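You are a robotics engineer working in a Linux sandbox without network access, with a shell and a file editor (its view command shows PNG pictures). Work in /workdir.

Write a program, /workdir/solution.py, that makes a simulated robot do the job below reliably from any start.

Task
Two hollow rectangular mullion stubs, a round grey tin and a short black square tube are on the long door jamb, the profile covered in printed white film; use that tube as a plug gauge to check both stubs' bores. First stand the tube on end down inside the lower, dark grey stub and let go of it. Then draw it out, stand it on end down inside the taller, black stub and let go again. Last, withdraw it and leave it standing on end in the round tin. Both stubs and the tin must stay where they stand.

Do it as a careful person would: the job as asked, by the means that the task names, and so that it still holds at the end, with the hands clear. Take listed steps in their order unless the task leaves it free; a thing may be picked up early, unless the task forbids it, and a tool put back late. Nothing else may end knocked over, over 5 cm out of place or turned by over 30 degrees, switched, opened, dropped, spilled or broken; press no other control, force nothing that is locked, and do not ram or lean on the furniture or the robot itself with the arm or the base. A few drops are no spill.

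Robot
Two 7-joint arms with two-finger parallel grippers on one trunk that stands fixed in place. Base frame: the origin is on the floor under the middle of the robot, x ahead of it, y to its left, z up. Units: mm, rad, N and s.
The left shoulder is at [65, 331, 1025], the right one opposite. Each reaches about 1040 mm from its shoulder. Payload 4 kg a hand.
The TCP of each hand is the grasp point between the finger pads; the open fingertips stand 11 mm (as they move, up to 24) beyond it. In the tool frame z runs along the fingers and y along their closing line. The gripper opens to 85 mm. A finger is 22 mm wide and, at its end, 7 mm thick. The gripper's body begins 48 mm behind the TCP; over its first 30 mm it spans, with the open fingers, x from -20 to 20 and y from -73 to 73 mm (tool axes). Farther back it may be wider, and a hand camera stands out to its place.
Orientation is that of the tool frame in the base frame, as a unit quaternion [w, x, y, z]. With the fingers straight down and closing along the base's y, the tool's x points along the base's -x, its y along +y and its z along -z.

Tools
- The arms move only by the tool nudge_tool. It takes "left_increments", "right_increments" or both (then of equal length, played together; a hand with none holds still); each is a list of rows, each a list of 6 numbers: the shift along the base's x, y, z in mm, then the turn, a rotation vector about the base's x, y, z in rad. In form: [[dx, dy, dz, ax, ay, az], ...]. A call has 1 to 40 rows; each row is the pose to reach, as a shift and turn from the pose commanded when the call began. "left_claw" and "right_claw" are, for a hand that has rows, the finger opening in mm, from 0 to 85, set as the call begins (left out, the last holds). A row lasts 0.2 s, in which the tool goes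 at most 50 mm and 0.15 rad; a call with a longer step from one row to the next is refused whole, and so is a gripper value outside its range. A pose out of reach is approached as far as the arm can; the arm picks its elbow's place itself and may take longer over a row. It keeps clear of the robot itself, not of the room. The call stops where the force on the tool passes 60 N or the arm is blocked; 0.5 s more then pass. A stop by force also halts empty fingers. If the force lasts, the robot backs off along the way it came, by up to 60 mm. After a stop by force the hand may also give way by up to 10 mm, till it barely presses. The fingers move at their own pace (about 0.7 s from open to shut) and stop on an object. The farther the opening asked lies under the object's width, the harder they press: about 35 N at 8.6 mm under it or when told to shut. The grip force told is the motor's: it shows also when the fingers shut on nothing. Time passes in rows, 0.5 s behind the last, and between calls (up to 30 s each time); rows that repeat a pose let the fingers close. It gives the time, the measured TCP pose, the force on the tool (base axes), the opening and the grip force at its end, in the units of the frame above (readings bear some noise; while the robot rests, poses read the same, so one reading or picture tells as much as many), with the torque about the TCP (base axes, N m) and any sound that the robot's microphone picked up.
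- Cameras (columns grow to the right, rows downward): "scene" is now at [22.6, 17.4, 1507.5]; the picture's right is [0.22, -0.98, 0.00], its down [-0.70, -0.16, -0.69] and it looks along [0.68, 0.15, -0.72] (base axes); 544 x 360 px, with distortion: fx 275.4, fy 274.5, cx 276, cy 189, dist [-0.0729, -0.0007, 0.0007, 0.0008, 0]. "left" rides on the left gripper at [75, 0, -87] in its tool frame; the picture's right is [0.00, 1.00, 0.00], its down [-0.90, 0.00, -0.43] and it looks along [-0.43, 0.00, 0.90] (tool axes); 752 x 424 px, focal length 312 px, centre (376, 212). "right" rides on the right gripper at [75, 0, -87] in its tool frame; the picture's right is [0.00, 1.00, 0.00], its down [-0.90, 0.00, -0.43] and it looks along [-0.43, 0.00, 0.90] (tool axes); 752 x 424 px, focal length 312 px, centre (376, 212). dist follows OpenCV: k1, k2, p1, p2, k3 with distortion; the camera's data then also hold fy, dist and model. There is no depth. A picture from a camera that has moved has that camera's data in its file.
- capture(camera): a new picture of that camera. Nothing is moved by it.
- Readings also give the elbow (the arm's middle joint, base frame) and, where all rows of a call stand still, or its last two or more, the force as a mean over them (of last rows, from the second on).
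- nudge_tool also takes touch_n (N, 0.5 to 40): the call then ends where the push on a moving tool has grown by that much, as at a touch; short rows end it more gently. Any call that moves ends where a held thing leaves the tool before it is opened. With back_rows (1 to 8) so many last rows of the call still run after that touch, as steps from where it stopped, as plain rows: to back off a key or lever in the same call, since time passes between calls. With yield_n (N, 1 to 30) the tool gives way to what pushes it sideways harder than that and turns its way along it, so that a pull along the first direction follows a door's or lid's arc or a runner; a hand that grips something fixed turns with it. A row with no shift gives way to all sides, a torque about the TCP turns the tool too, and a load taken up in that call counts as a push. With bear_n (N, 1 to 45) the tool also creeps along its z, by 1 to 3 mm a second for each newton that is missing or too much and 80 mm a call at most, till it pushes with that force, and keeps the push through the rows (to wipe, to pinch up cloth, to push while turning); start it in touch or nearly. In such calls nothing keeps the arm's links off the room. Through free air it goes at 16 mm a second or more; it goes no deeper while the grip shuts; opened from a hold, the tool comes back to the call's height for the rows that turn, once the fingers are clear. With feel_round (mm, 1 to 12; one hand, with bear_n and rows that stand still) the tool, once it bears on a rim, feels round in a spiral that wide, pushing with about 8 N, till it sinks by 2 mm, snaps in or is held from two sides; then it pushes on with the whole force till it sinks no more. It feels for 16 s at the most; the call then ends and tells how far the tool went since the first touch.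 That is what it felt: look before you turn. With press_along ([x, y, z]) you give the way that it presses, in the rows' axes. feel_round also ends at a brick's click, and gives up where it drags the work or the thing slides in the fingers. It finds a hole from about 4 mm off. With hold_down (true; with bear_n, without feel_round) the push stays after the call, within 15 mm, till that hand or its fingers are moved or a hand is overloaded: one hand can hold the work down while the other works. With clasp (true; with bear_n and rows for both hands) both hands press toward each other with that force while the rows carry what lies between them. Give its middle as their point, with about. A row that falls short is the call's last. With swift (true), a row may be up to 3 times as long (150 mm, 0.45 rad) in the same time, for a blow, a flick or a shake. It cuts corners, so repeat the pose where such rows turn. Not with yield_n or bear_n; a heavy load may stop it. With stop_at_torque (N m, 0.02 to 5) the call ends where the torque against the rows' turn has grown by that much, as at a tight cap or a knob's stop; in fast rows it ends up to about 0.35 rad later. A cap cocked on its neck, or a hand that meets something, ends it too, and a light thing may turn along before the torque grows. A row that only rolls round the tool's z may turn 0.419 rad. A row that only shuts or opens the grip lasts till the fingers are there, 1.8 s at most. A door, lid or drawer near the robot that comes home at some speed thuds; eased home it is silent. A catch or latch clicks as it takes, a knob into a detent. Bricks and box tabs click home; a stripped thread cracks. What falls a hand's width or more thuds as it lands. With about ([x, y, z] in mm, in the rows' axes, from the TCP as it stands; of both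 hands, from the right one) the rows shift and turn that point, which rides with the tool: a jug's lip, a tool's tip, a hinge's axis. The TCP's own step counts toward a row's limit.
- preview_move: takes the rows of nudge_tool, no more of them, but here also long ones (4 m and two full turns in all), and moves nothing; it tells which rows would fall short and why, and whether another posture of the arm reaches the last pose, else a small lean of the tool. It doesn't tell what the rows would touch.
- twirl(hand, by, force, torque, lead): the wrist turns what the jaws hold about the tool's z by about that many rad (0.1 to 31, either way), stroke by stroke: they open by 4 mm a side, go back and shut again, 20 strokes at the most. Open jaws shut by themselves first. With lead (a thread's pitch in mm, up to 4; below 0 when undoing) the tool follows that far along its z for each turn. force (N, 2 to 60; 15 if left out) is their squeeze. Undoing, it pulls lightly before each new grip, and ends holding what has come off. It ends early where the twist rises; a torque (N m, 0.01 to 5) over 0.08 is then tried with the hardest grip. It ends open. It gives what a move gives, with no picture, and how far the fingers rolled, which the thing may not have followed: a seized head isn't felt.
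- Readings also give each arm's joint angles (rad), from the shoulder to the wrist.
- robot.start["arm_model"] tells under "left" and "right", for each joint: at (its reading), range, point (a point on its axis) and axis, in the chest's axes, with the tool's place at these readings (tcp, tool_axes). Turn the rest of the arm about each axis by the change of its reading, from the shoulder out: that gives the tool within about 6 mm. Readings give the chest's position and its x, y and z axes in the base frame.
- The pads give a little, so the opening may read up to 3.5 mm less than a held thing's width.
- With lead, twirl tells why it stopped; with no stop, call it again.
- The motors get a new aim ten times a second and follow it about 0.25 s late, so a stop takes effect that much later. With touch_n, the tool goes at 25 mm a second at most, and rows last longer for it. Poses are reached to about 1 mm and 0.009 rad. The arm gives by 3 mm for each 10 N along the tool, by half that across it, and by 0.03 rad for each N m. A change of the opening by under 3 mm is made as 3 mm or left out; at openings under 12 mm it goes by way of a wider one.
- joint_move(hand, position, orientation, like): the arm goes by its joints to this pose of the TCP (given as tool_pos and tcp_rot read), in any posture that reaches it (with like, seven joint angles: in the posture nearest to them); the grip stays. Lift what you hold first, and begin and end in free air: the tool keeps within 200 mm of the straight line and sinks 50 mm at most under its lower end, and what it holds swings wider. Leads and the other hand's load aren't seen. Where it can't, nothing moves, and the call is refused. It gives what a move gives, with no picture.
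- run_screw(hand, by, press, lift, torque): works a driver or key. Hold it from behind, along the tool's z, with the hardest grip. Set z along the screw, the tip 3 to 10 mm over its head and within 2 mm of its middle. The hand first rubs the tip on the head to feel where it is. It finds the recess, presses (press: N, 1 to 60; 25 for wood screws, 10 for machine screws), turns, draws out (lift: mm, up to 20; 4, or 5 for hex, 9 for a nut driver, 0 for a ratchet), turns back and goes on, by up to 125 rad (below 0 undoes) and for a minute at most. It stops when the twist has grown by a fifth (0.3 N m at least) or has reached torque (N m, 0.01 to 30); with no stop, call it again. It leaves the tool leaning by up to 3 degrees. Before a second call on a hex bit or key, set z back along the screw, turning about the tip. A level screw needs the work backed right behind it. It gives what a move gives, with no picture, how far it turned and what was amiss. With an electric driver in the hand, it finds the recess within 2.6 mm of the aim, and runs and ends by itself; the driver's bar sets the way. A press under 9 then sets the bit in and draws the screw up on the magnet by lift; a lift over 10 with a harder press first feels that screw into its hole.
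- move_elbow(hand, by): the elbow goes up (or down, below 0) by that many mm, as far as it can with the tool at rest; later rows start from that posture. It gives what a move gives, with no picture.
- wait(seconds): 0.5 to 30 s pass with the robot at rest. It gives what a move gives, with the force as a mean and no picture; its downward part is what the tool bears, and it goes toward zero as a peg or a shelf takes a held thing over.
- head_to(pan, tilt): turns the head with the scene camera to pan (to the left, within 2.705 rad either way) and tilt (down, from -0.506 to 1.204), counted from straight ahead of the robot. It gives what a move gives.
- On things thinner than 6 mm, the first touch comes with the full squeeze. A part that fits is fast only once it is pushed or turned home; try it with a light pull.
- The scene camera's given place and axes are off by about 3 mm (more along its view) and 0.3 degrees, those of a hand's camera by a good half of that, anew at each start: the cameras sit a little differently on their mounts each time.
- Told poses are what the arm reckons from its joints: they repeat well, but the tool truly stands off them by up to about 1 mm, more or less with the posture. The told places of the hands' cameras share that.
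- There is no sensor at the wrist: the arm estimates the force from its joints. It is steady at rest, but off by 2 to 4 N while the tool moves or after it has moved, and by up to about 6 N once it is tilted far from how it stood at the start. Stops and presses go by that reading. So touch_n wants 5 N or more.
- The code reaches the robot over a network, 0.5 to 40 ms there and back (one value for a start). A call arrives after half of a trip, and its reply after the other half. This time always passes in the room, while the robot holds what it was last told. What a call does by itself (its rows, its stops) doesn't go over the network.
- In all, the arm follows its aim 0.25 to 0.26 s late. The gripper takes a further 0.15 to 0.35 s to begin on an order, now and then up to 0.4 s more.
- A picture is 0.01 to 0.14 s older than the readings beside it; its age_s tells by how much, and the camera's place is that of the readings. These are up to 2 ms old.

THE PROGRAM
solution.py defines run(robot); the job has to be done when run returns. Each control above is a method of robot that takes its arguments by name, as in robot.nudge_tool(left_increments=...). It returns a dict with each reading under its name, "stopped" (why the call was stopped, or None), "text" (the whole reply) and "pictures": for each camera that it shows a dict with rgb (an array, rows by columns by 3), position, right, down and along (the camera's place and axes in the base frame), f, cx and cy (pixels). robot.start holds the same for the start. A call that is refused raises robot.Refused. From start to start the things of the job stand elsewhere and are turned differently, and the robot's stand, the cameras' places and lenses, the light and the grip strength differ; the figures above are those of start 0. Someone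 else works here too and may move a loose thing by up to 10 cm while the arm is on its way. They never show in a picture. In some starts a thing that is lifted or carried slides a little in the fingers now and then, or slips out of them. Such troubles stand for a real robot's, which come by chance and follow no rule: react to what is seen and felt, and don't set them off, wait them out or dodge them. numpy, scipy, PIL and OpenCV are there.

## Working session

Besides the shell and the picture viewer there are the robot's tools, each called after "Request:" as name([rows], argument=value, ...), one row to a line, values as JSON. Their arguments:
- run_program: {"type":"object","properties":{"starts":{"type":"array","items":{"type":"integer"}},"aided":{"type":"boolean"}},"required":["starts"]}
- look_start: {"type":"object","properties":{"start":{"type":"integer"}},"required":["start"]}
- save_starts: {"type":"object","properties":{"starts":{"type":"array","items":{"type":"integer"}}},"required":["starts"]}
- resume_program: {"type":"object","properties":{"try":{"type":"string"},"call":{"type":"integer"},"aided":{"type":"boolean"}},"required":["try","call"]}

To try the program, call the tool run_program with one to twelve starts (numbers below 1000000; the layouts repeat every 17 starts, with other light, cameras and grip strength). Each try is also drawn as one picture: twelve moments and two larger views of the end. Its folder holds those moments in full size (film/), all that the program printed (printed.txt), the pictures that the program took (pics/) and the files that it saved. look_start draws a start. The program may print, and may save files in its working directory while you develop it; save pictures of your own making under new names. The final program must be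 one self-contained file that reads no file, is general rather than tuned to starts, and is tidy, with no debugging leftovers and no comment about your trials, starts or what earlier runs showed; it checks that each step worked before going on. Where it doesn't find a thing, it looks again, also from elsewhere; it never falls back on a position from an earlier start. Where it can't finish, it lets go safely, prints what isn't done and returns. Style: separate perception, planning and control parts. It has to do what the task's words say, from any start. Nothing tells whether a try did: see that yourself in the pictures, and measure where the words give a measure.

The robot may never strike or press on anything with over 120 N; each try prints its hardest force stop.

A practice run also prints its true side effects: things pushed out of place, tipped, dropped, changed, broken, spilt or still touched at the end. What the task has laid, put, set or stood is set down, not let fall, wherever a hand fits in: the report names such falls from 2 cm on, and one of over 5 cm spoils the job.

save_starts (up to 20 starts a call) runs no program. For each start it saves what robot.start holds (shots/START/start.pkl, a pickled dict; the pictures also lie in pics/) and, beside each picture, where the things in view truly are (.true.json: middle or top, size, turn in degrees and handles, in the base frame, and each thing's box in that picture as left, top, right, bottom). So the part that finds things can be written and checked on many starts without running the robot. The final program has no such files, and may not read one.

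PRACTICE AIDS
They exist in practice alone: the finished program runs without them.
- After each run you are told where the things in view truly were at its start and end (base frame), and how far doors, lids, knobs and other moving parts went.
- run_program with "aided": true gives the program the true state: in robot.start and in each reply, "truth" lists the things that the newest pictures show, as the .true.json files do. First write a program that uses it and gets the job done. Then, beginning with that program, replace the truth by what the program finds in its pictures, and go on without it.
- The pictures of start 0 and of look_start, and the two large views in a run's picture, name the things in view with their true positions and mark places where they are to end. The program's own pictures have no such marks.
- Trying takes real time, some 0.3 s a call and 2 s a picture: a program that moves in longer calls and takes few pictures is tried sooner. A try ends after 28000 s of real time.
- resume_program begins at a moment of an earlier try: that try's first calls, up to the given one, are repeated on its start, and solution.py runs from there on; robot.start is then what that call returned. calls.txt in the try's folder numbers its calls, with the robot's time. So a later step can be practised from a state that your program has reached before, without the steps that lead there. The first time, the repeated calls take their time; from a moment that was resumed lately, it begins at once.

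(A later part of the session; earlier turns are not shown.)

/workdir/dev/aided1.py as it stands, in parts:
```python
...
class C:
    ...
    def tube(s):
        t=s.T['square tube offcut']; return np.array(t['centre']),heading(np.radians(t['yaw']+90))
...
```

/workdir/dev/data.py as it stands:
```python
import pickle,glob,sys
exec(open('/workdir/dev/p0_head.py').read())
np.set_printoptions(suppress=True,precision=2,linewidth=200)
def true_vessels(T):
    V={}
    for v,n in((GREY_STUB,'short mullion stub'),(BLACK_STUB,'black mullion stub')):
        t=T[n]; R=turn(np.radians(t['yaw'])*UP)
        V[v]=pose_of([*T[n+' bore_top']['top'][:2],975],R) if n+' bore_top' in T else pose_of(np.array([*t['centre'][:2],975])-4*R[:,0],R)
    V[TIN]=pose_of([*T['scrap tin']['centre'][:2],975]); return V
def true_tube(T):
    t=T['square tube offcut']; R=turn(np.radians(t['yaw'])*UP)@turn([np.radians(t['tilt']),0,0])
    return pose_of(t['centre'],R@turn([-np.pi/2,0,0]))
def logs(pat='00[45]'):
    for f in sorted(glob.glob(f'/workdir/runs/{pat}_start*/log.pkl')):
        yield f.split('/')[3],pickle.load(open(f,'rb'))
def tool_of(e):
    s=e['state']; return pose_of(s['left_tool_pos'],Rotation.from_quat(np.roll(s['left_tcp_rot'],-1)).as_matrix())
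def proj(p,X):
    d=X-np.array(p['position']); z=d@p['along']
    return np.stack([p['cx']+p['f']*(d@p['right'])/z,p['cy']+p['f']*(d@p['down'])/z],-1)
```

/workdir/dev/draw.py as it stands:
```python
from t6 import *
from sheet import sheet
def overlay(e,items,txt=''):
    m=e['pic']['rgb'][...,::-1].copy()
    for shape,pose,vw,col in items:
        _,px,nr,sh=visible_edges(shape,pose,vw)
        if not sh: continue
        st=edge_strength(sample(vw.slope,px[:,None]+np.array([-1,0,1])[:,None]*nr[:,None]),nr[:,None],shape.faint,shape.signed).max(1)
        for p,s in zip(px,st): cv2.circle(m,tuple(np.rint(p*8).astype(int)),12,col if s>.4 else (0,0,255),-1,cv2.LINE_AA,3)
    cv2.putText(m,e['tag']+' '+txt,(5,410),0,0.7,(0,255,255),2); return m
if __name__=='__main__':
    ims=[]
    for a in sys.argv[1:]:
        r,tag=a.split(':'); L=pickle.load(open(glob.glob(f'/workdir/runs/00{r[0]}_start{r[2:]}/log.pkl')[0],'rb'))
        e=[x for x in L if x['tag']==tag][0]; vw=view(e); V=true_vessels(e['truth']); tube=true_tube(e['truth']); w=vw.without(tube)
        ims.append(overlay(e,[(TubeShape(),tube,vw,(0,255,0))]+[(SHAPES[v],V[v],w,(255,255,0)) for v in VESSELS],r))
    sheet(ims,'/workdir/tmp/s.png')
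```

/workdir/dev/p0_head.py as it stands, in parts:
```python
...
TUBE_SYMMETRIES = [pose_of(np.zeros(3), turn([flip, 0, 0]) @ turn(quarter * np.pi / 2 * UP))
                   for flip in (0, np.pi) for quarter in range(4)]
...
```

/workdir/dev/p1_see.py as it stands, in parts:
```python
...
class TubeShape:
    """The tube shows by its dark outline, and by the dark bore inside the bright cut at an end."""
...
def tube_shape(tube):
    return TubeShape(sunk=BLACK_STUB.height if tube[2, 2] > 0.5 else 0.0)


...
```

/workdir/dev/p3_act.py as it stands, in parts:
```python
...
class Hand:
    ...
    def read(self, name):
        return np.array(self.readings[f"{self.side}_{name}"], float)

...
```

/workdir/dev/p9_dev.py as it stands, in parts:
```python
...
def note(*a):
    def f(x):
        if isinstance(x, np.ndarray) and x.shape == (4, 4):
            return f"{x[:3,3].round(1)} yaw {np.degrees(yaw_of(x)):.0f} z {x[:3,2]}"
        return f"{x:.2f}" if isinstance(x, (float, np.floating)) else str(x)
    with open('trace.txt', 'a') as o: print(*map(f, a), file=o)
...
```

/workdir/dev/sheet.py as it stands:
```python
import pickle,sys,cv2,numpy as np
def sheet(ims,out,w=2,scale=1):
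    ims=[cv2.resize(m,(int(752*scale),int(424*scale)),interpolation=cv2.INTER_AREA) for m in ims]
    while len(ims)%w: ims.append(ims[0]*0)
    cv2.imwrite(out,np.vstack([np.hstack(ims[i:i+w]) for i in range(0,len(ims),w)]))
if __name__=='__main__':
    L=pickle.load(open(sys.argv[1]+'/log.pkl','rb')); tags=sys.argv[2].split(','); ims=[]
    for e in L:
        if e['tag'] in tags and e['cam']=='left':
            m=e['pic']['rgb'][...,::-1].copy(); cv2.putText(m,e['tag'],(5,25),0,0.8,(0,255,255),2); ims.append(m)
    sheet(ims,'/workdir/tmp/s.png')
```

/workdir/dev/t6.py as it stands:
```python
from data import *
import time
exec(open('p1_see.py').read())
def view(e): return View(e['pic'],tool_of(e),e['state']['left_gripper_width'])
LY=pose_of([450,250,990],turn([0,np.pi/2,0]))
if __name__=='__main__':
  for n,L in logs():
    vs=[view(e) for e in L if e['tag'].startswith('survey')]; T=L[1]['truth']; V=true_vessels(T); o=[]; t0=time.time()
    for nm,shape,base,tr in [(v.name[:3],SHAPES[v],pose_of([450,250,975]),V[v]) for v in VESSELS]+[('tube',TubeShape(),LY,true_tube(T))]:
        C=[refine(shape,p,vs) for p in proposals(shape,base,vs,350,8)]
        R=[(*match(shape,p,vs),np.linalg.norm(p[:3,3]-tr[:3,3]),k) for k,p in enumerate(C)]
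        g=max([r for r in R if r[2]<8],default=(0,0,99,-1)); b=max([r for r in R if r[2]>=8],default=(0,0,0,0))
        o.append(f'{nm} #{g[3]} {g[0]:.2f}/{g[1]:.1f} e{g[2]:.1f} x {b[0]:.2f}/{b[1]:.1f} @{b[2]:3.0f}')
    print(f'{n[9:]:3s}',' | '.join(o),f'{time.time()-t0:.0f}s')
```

```bash
cd /workdir && cat > dev/tr.sh <<'E'
# short trace
sed -e 's/ q \[[^]]*\]//; s/ F \[[^]]*\]//; s/nudge_tool//; s/stopped in row.*as much as was as[a-z]*/TOUCH/; s/stopped in row [0-9]* (left hand): the force on the tool changed[^[]*/TOUCH /; s/np.float[0-9]*//g; s/  */ /g' /workdir/runs/$1/trace.txt
E
sh dev/tr.sh 006_start20 | grep -E -v "^#[0-9]+ [0-9.]+ (\[|joint)" | cut -c1-135 | sed -n '8,75p'; echo; sh dev/tr.sh 006_start9 | grep -v "^#" | cut -c1-120
```

```text
plan grey stub False 0.41 0.11 [13. 0. 5.] yaw 0 z [-1. 0. -0.]
#9 31.10 {'left_claw': 58.0} [350.7, 128.9, 1225.0] w 58.50 0.00 [544.0, 322.0, 990.0] -92.00 0 
#12 picture p3
track 0.61 [539.5 321.9 990. ] yaw -31 z [-1. 0.03 0. ] [(0.38)]
#14 40.50 {'touch_n': 10} [534.6, 321.8, 1003.4] w 58.50 0.10 [544.0, 322.0, 990.0] -92.00 0 
#15 picture p4
inhand 0.65 [-4. 0.3 -0.4] yaw 0 z [-0. 0. 1.]
#16 42.40 {'left_claw': 0} [534.3, 321.8, 1003.6] w 30.00 22.70 [543.0, 322.0, 990.0] -92.00 0 
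#19 picture p5
#22 picture p6
inhand 0.62 [-4.7 0.3 -0.6] yaw 0 z [-0. 0. 1.]
#25 53.30 {'touch_n': 6} TOUCH [539.8, 336.1, 1003.4] w 30.00 23.00 [546.0, 330.0, 990.0] -135.00 0 
#26 54.40 {'left_claw': 58.0} [539.8, 336.2, 1003.4] w 58.50 0.00 [546.0, 330.0, 990.0] -135.00 0 
#30 picture p7
#32 picture p8
#34 picture p9
tube 0.64 [543. 332. 990.] yaw 135 z [-0.71 0.71 0. ] [(0.4)]
vessel tin 0.65 [646.8 438.4 975. ] yaw 0 z [0. 0. 1.] [(0.39)]
vessel black stub 0.52 [426. 206.9 975. ] yaw -123 z [0. 0. 1.] [(0.24)]
vessel grey stub 0.46 [321.4 112.4 975. ] yaw -44 z [0. 0. 1.] [(0.29)]
plan grey stub True 0.75 0.14 [13.7 0. 35. ] yaw 0 z [-0.71 0. -0.71]
#35 69.00 {'left_claw': 58.0} [350.6, 130.6, 1224.8] w 58.50 0.10 [546.0, 330.0, 990.0] -135.00 0 
#38 picture p10
track 0.46 [543.5 331.9 990. ] yaw -74 z [-0.71 0.71 0. ] [(0.39)]
#40 79.40 {'touch_n': 10} [518.7, 355.8, 1003.5] w 58.50 0.00 [546.0, 330.0, 990.0] -135.00 0 
#41 picture p11
inhand 0.52 [-3.7 1.3 -3.8] yaw 0 z [-0.04 0. 1. ]
#42 81.30 {'left_claw': 0} [518.7, 356.1, 1003.5] w 30.00 22.90 [546.0, 330.0, 990.0] -134.00 0 
#45 picture p12
#48 picture p13
inhand 0.58 [-5.8 0.9 -7.4] yaw 0 z [0. 0. 1.]
sight grey stub 0.39 [331.2 100.4 975. ] yaw 136 z [0. 0. 1.] [(0.35)]
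#53 106.50 {'touch_n': 6} TOUCH [518.8, 357.0, 1005.3] w 30.00 23.40 [552.0, 325.0, 990.0] -135.00 0 
#54 107.80 {'left_claw': 58.0} [518.9, 357.0, 1005.4] w 58.50 0.10 [552.0, 325.0, 990.0] -135.00 0 
#57 picture p14
#59 picture p15
#61 picture p16
tube 0.62 [548.9 326.2 990. ] yaw 135 z [-0.7 0.71 0. ] [(0.41)]
vessel tin 0.66 [647.1 438.5 975. ] yaw 0 z [0. 0. 1.] [(0.41)]
vessel black stub 0.52 [425.9 206.9 975. ] yaw -123 z [0. 0. 1.] [(0.23)]
vessel grey stub 0.46 [321.5 112.2 975. ] yaw -44 z [0. 0. 1.] [(0.27)]
plan grey stub True 0.76 0.13 [13.7 0. 35. ] yaw 0 z [-0.71 0. -0.71]
#62 122.70 {'left_claw': 58.0} [351.1, 130.8, 1224.7] w 58.50 0.10 [552.0, 325.0, 990.0] -135.00 0 
#65 picture p17
track 0.50 [548.7 326.4 990. ] yaw -74 z [-0.7 0.71 0. ] [(0.34)]
#67 133.20 {'touch_n': 10} [524.2, 351.6, 1003.7] w 58.50 0.10 [552.0, 325.0, 990.0] -135.00 0 
#68 picture p18
inhand 0.51 [-4.6 0.3 -1.8] yaw 0 z [-0.01 0. 1. ]
#69 135.10 {'left_claw': 0} [524.2, 351.6, 1003.6] w 30.00 22.80 [552.0, 325.0, 990.0] -135.00 0 
#72 picture p19
#75 picture p20
inhand 0.61 [-8.1 0.9 -4.3] yaw 0 z [0.06 0. 1. ]
sight grey stub 0.42 [324.2 107.2 975. ] yaw -44 z [0. 0. 1.] [(0.31)]
#78 152.60 {'touch_n': 6} TOUCH [310.9, 121.7, 1090.4] w 30.00 23.00 [321.0, 113.0, 1050.0] 46.00 90 
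#79 153.90 {'left_claw': 58.0} [310.9, 121.7, 1090.4] w 58.50 0.20 [321.0, 114.0, 1050.0] 46.00 90 
#83 picture p21
#85 picture p22
#87 picture p23
tube 0.39 [ 781.5 517.6 1052. ] yaw 136 z [0. 0. 1.] [(0.36)]
vessel tin 0.65 [646.9 438.5 975. ] yaw 0 z [0. 0. 1.] [(0.34)]
vessel black stub 0.52 [426. 207.1 975. ] yaw -123 z [0. 0. 1.] [(0.28)]
vessel grey stub 0.45 [321.1 112.3 975. ] yaw -44 z [0. 0. 1.] [(0.27)]
fallen 0.45 [ 296.3 108.5 1030.8] yaw 132 z [ 0.1 -0.03 0.99] [(0.4)]
#89 picture p24
tube 0.39 [ 781.5 517.6 1052. ] yaw 136 z [0. 0. 1.] [(0.37)]
vessel tin 0.68 [648. 439.5 975. ] yaw 0 z [0. 0. 1.] [(0.32)]
vessel black stub 0.52 [426. 207. 975.] yaw -123 z [0. 0. 1.] [(0.23)]
vessel grey stub 0.48 [321.1 112.1 975. ] yaw -44 z [0. 0. 1.] [(0.34)]

tube 0.69 [543.5 403.8 990. ] yaw 135 z [-0.71 0.71 0. ] [(0.47)]
vessel tin 0.60 [643.5 461.1 975. ] yaw 0 z [0. 0. 1.] [(0.36)]
vessel black stub 0.60 [457.6 338.9 975. ] yaw 11 z [0. 0. 1.] [(0.27)]
vessel grey stub 0.55 [323.2 180.4 975. ] yaw -44 z [0. 0. 1.] [(0.32)]
plan grey stub True 1.01 0.14 [13.7 0. 50. ] yaw 0 z [-0.71 0. -0.71]
track 0.49 [541.9 403.9 990. ] yaw -74 z [-0.71 0.71 0. ] [(0.48)]
inhand 0.61 [-3.9 -0.5 -4. ] yaw 0 z [0.01 0. 1. ]
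inhand 0.73 [-2.3 -1.7 -6.2] yaw 0 z [0. 0. 1.]
sight grey stub 0.56 [325.3 181.6 975. ] yaw -44 z [0. 0. 1.] [(0.37)]
tube 0.49 [ 321.1 182.9 1052. ] yaw 46 z [0. 0. 1.] [(0.31)]
vessel black stub 0.64 [456.9 339.1 975. ] yaw 11 z [0. 0. 1.] [(0.27)]
vessel tin 0.61 [642.7 460.6 975. ] yaw 0 z [0. 0. 1.] [(0.34)]
vessel grey stub 0.57 [322.8 180.5 975. ] yaw -44 z [0. 0. 1.] [(0.37)]
fallen 0.59 [ 323.3 183.2 1045.8] yaw 45 z [-0.03 -0.01 1. ] [(0.46)]
plan black stub True 0.23 0.25 [ 0. 0. 42.] yaw 0 z [ 0. 0. -1.]
track 0.68 [ 322.2 183.8 1045.8] yaw -45 z [-0.03 -0.01 1. ] [(0.37)]
inhand 0.53 [-0.2 -0.2 0.3] yaw 0 z [-0. 0. 1.]
inhand 0.56 [-2. -1.6 -0.3] yaw 0 z [0.02 0. 1. ]
sight black stub 0.55 [457.1 338.4 975. ] yaw 11 z [0. 0. 1.] [(0.26)]
tube 0.31 [ 454.6 330.1 1052. ] yaw 5 z [0. 0. 1.] [(0.3)]
vessel grey stub 0.61 [323.2 180.6 975. ] yaw -44 z [0. 0. 1.] [(0.36)]
vessel tin 0.60 [643. 461.3 975. ] yaw 0 z [0. 0. 1.] [(0.33)]
vessel black stub 0.56 [457.1 339. 975. ] yaw 11 z [0. 0. 1.] [(0.26)]
fallen 0.43 [ 524.2 264.4 1024. ] yaw -162 z [ 0.66 0.7 -0.26] [(0.42)]
tube 0.47 [501.1 -94.1 990. ] yaw 63 z [0.45 0.89 0. ] [(0.39)]
vessel tin 0.63 [643.4 461.6 975. ] yaw 0 z [0. 0. 1.] [(0.35)]
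vessel grey stub 0.61 [323.2 180.6 975. ] yaw -44 z [0. 0. 1.] [(0.34)]
vessel black stub 0.58 [457.1 339. 975. ] yaw 11 z [0. 0. 1.] [(0.29)]
fallen 0.51 [ 491. -74.6 1020.2] yaw -22 z [0.43 0.9 0. ] [(0.51)]
plan black stub True 0.45 0.11 [13.7 0. 35. ] yaw 0 z [-0.71 0. -0.71]
track 0.43 [ 485.2 -127.8 1020.2] yaw 157 z [0.45 0.89 0. ] [(0.35)]
tube 0.32 [ 454.4 329.9 1052. ] yaw 4 z [0. 0. 1.] [(0.31)]
vessel tin 0.62 [642.9 461. 975. ] yaw 0 z [0. 0. 1.] [(0.34)]
vessel grey stub 0.60 [323. 180.6 975. ] yaw -44 z [0. 0. 1.] [(0.35)]
vessel black stub 0.56 [457.1 339.2 975. ] yaw 11 z [0. 0. 1.] [(0.28)]
fallen 0.51 [ 457. 340.2 1045.4] yaw 97 z [ 0.01 -0.02 1. ] [(0.43)]
plan black stub True 0.15 0.22 [ 0. 0. 42.] yaw 0 z [ 0. 0. -1.]
track 0.45 [ 457.8 339.1 1045.4] yaw 11 z [ 0.01 -0.02 1. ] [(0.39)]
inhand 0.54 [ 2.1 -0.2 0.5] yaw 0 z [-0.04 0. 1. ]
inhand 0.58 [-1.4 -1.6 -0.2] yaw 0 z [-0.01 0. 1. ]
sight black stub 0.55 [457.4 338.5 975. ] yaw 11 z [0. 0. 1.] [(0.28)]
tube 0.30 [554.2 298. 990. ] yaw 45 z [0.71 0.71 0. ] [(0.3)]
vessel tin 0.61 [642.9 460.6 975. ] yaw 0 z [0. 0. 1.] [(0.34)]
vessel black stub 0.56 [456.9 339.1 975. ] yaw 11 z [0. 0. 1.] [(0.28)]
vessel grey stub 0.42 [323.4 179.7 975. ] yaw -44 z [0. 0. 1.] [(0.37)]
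fallen 0.50 [ 457.1 336.8 1046.2] yaw 101 z [0.01 0.03 1. ] [(0.44)]
plan tin True 0.50 0.22 [ 1. 0. 42.] yaw 0 z [-0.21 0. -0.98]
track 0.54 [ 455.3 338.5 1046.2] yaw -78 z [0.01 0.03 1. ] [(0.35)]
inhand 0.55 [ 1.9 0.7 -1.6] yaw 0 z [-0.05 0. 1. ]
inhand 0.58 [-2.5 -0.8 -0.8] yaw 0 z [0.02 0. 1. ]
sight tin 0.56 [647. 466. 975.] yaw 0 z [0. 0. 1.] [(0.25)]
tube 0.74 [ 647.2 461.6 1052. ] yaw 44 z [0. 0. 1.] [(0.31)]
vessel black stub 0.63 [456.9 338.8 975. ] yaw 11 z [0. 0. 1.] [(0.28)]
vessel tin 0.61 [645.2 464.1 975. ] yaw 0 z [0. 0. 1.] [(0.36)]
vessel grey stub 0.60 [322.8 180.5 975. ] yaw -44 z [0. 0. 1.] [(0.37)]
```

```bash
cd /workdir/dev && python3 - <<'E'
s=open('draw.py').read()
s=s.replace("(TubeShape(),tube,vw","(tube_shape(tube if tube[2,2]>-.5 else tube@TUBE_SYMMETRIES[4]),tube if tube[2,2]>-.5 else tube@TUBE_SYMMETRIES[4],vw")
open('draw.py','w').write(s)
s=open('t6.py').read()
s=s.replace("def view(e)","def note(*a): pass\ndef view(e)")
open('t6.py','w').write(s)
E
sh tr.sh 006_start9 | grep -E "picture|^tube" | tr '\n' ' ' | sed 's/#[0-9]* picture//g; s/yaw[^(]*(//g' | cut -c1-600; python3 draw.py 6_20:p21 6_20:p22 6_20:p12 6_20:p13 6_9:p14 6_9:p15
```

```text
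 p0  p1  p2 tube 0.69 [543.5 403.8 990. ] 0.47)]  p3  p4  p5  p6  p7  p8  p9 tube 0.49 [ 321.1 182.9 1052. ] 0.31)]  p10  p11  p12  p13  p14  p15  p16 tube 0.31 [ 454.6 330.1 1052. ] 0.3)]  p17 tube 0.47 [501.1 -94.1 990. ] 0.39)]  p18  p19  p20  p21 tube 0.32 [ 454.4 329.9 1052. ] 0.31)]  p22  p23  p24  p25  p26  p27  p28 tube 0.30 [554.2 298. 990. ] 0.3)]  p29  p30  p31  p32  p33  p34  p35 tube 0.74 [ 647.2 461.6 1052. ] 0.31)] 
```

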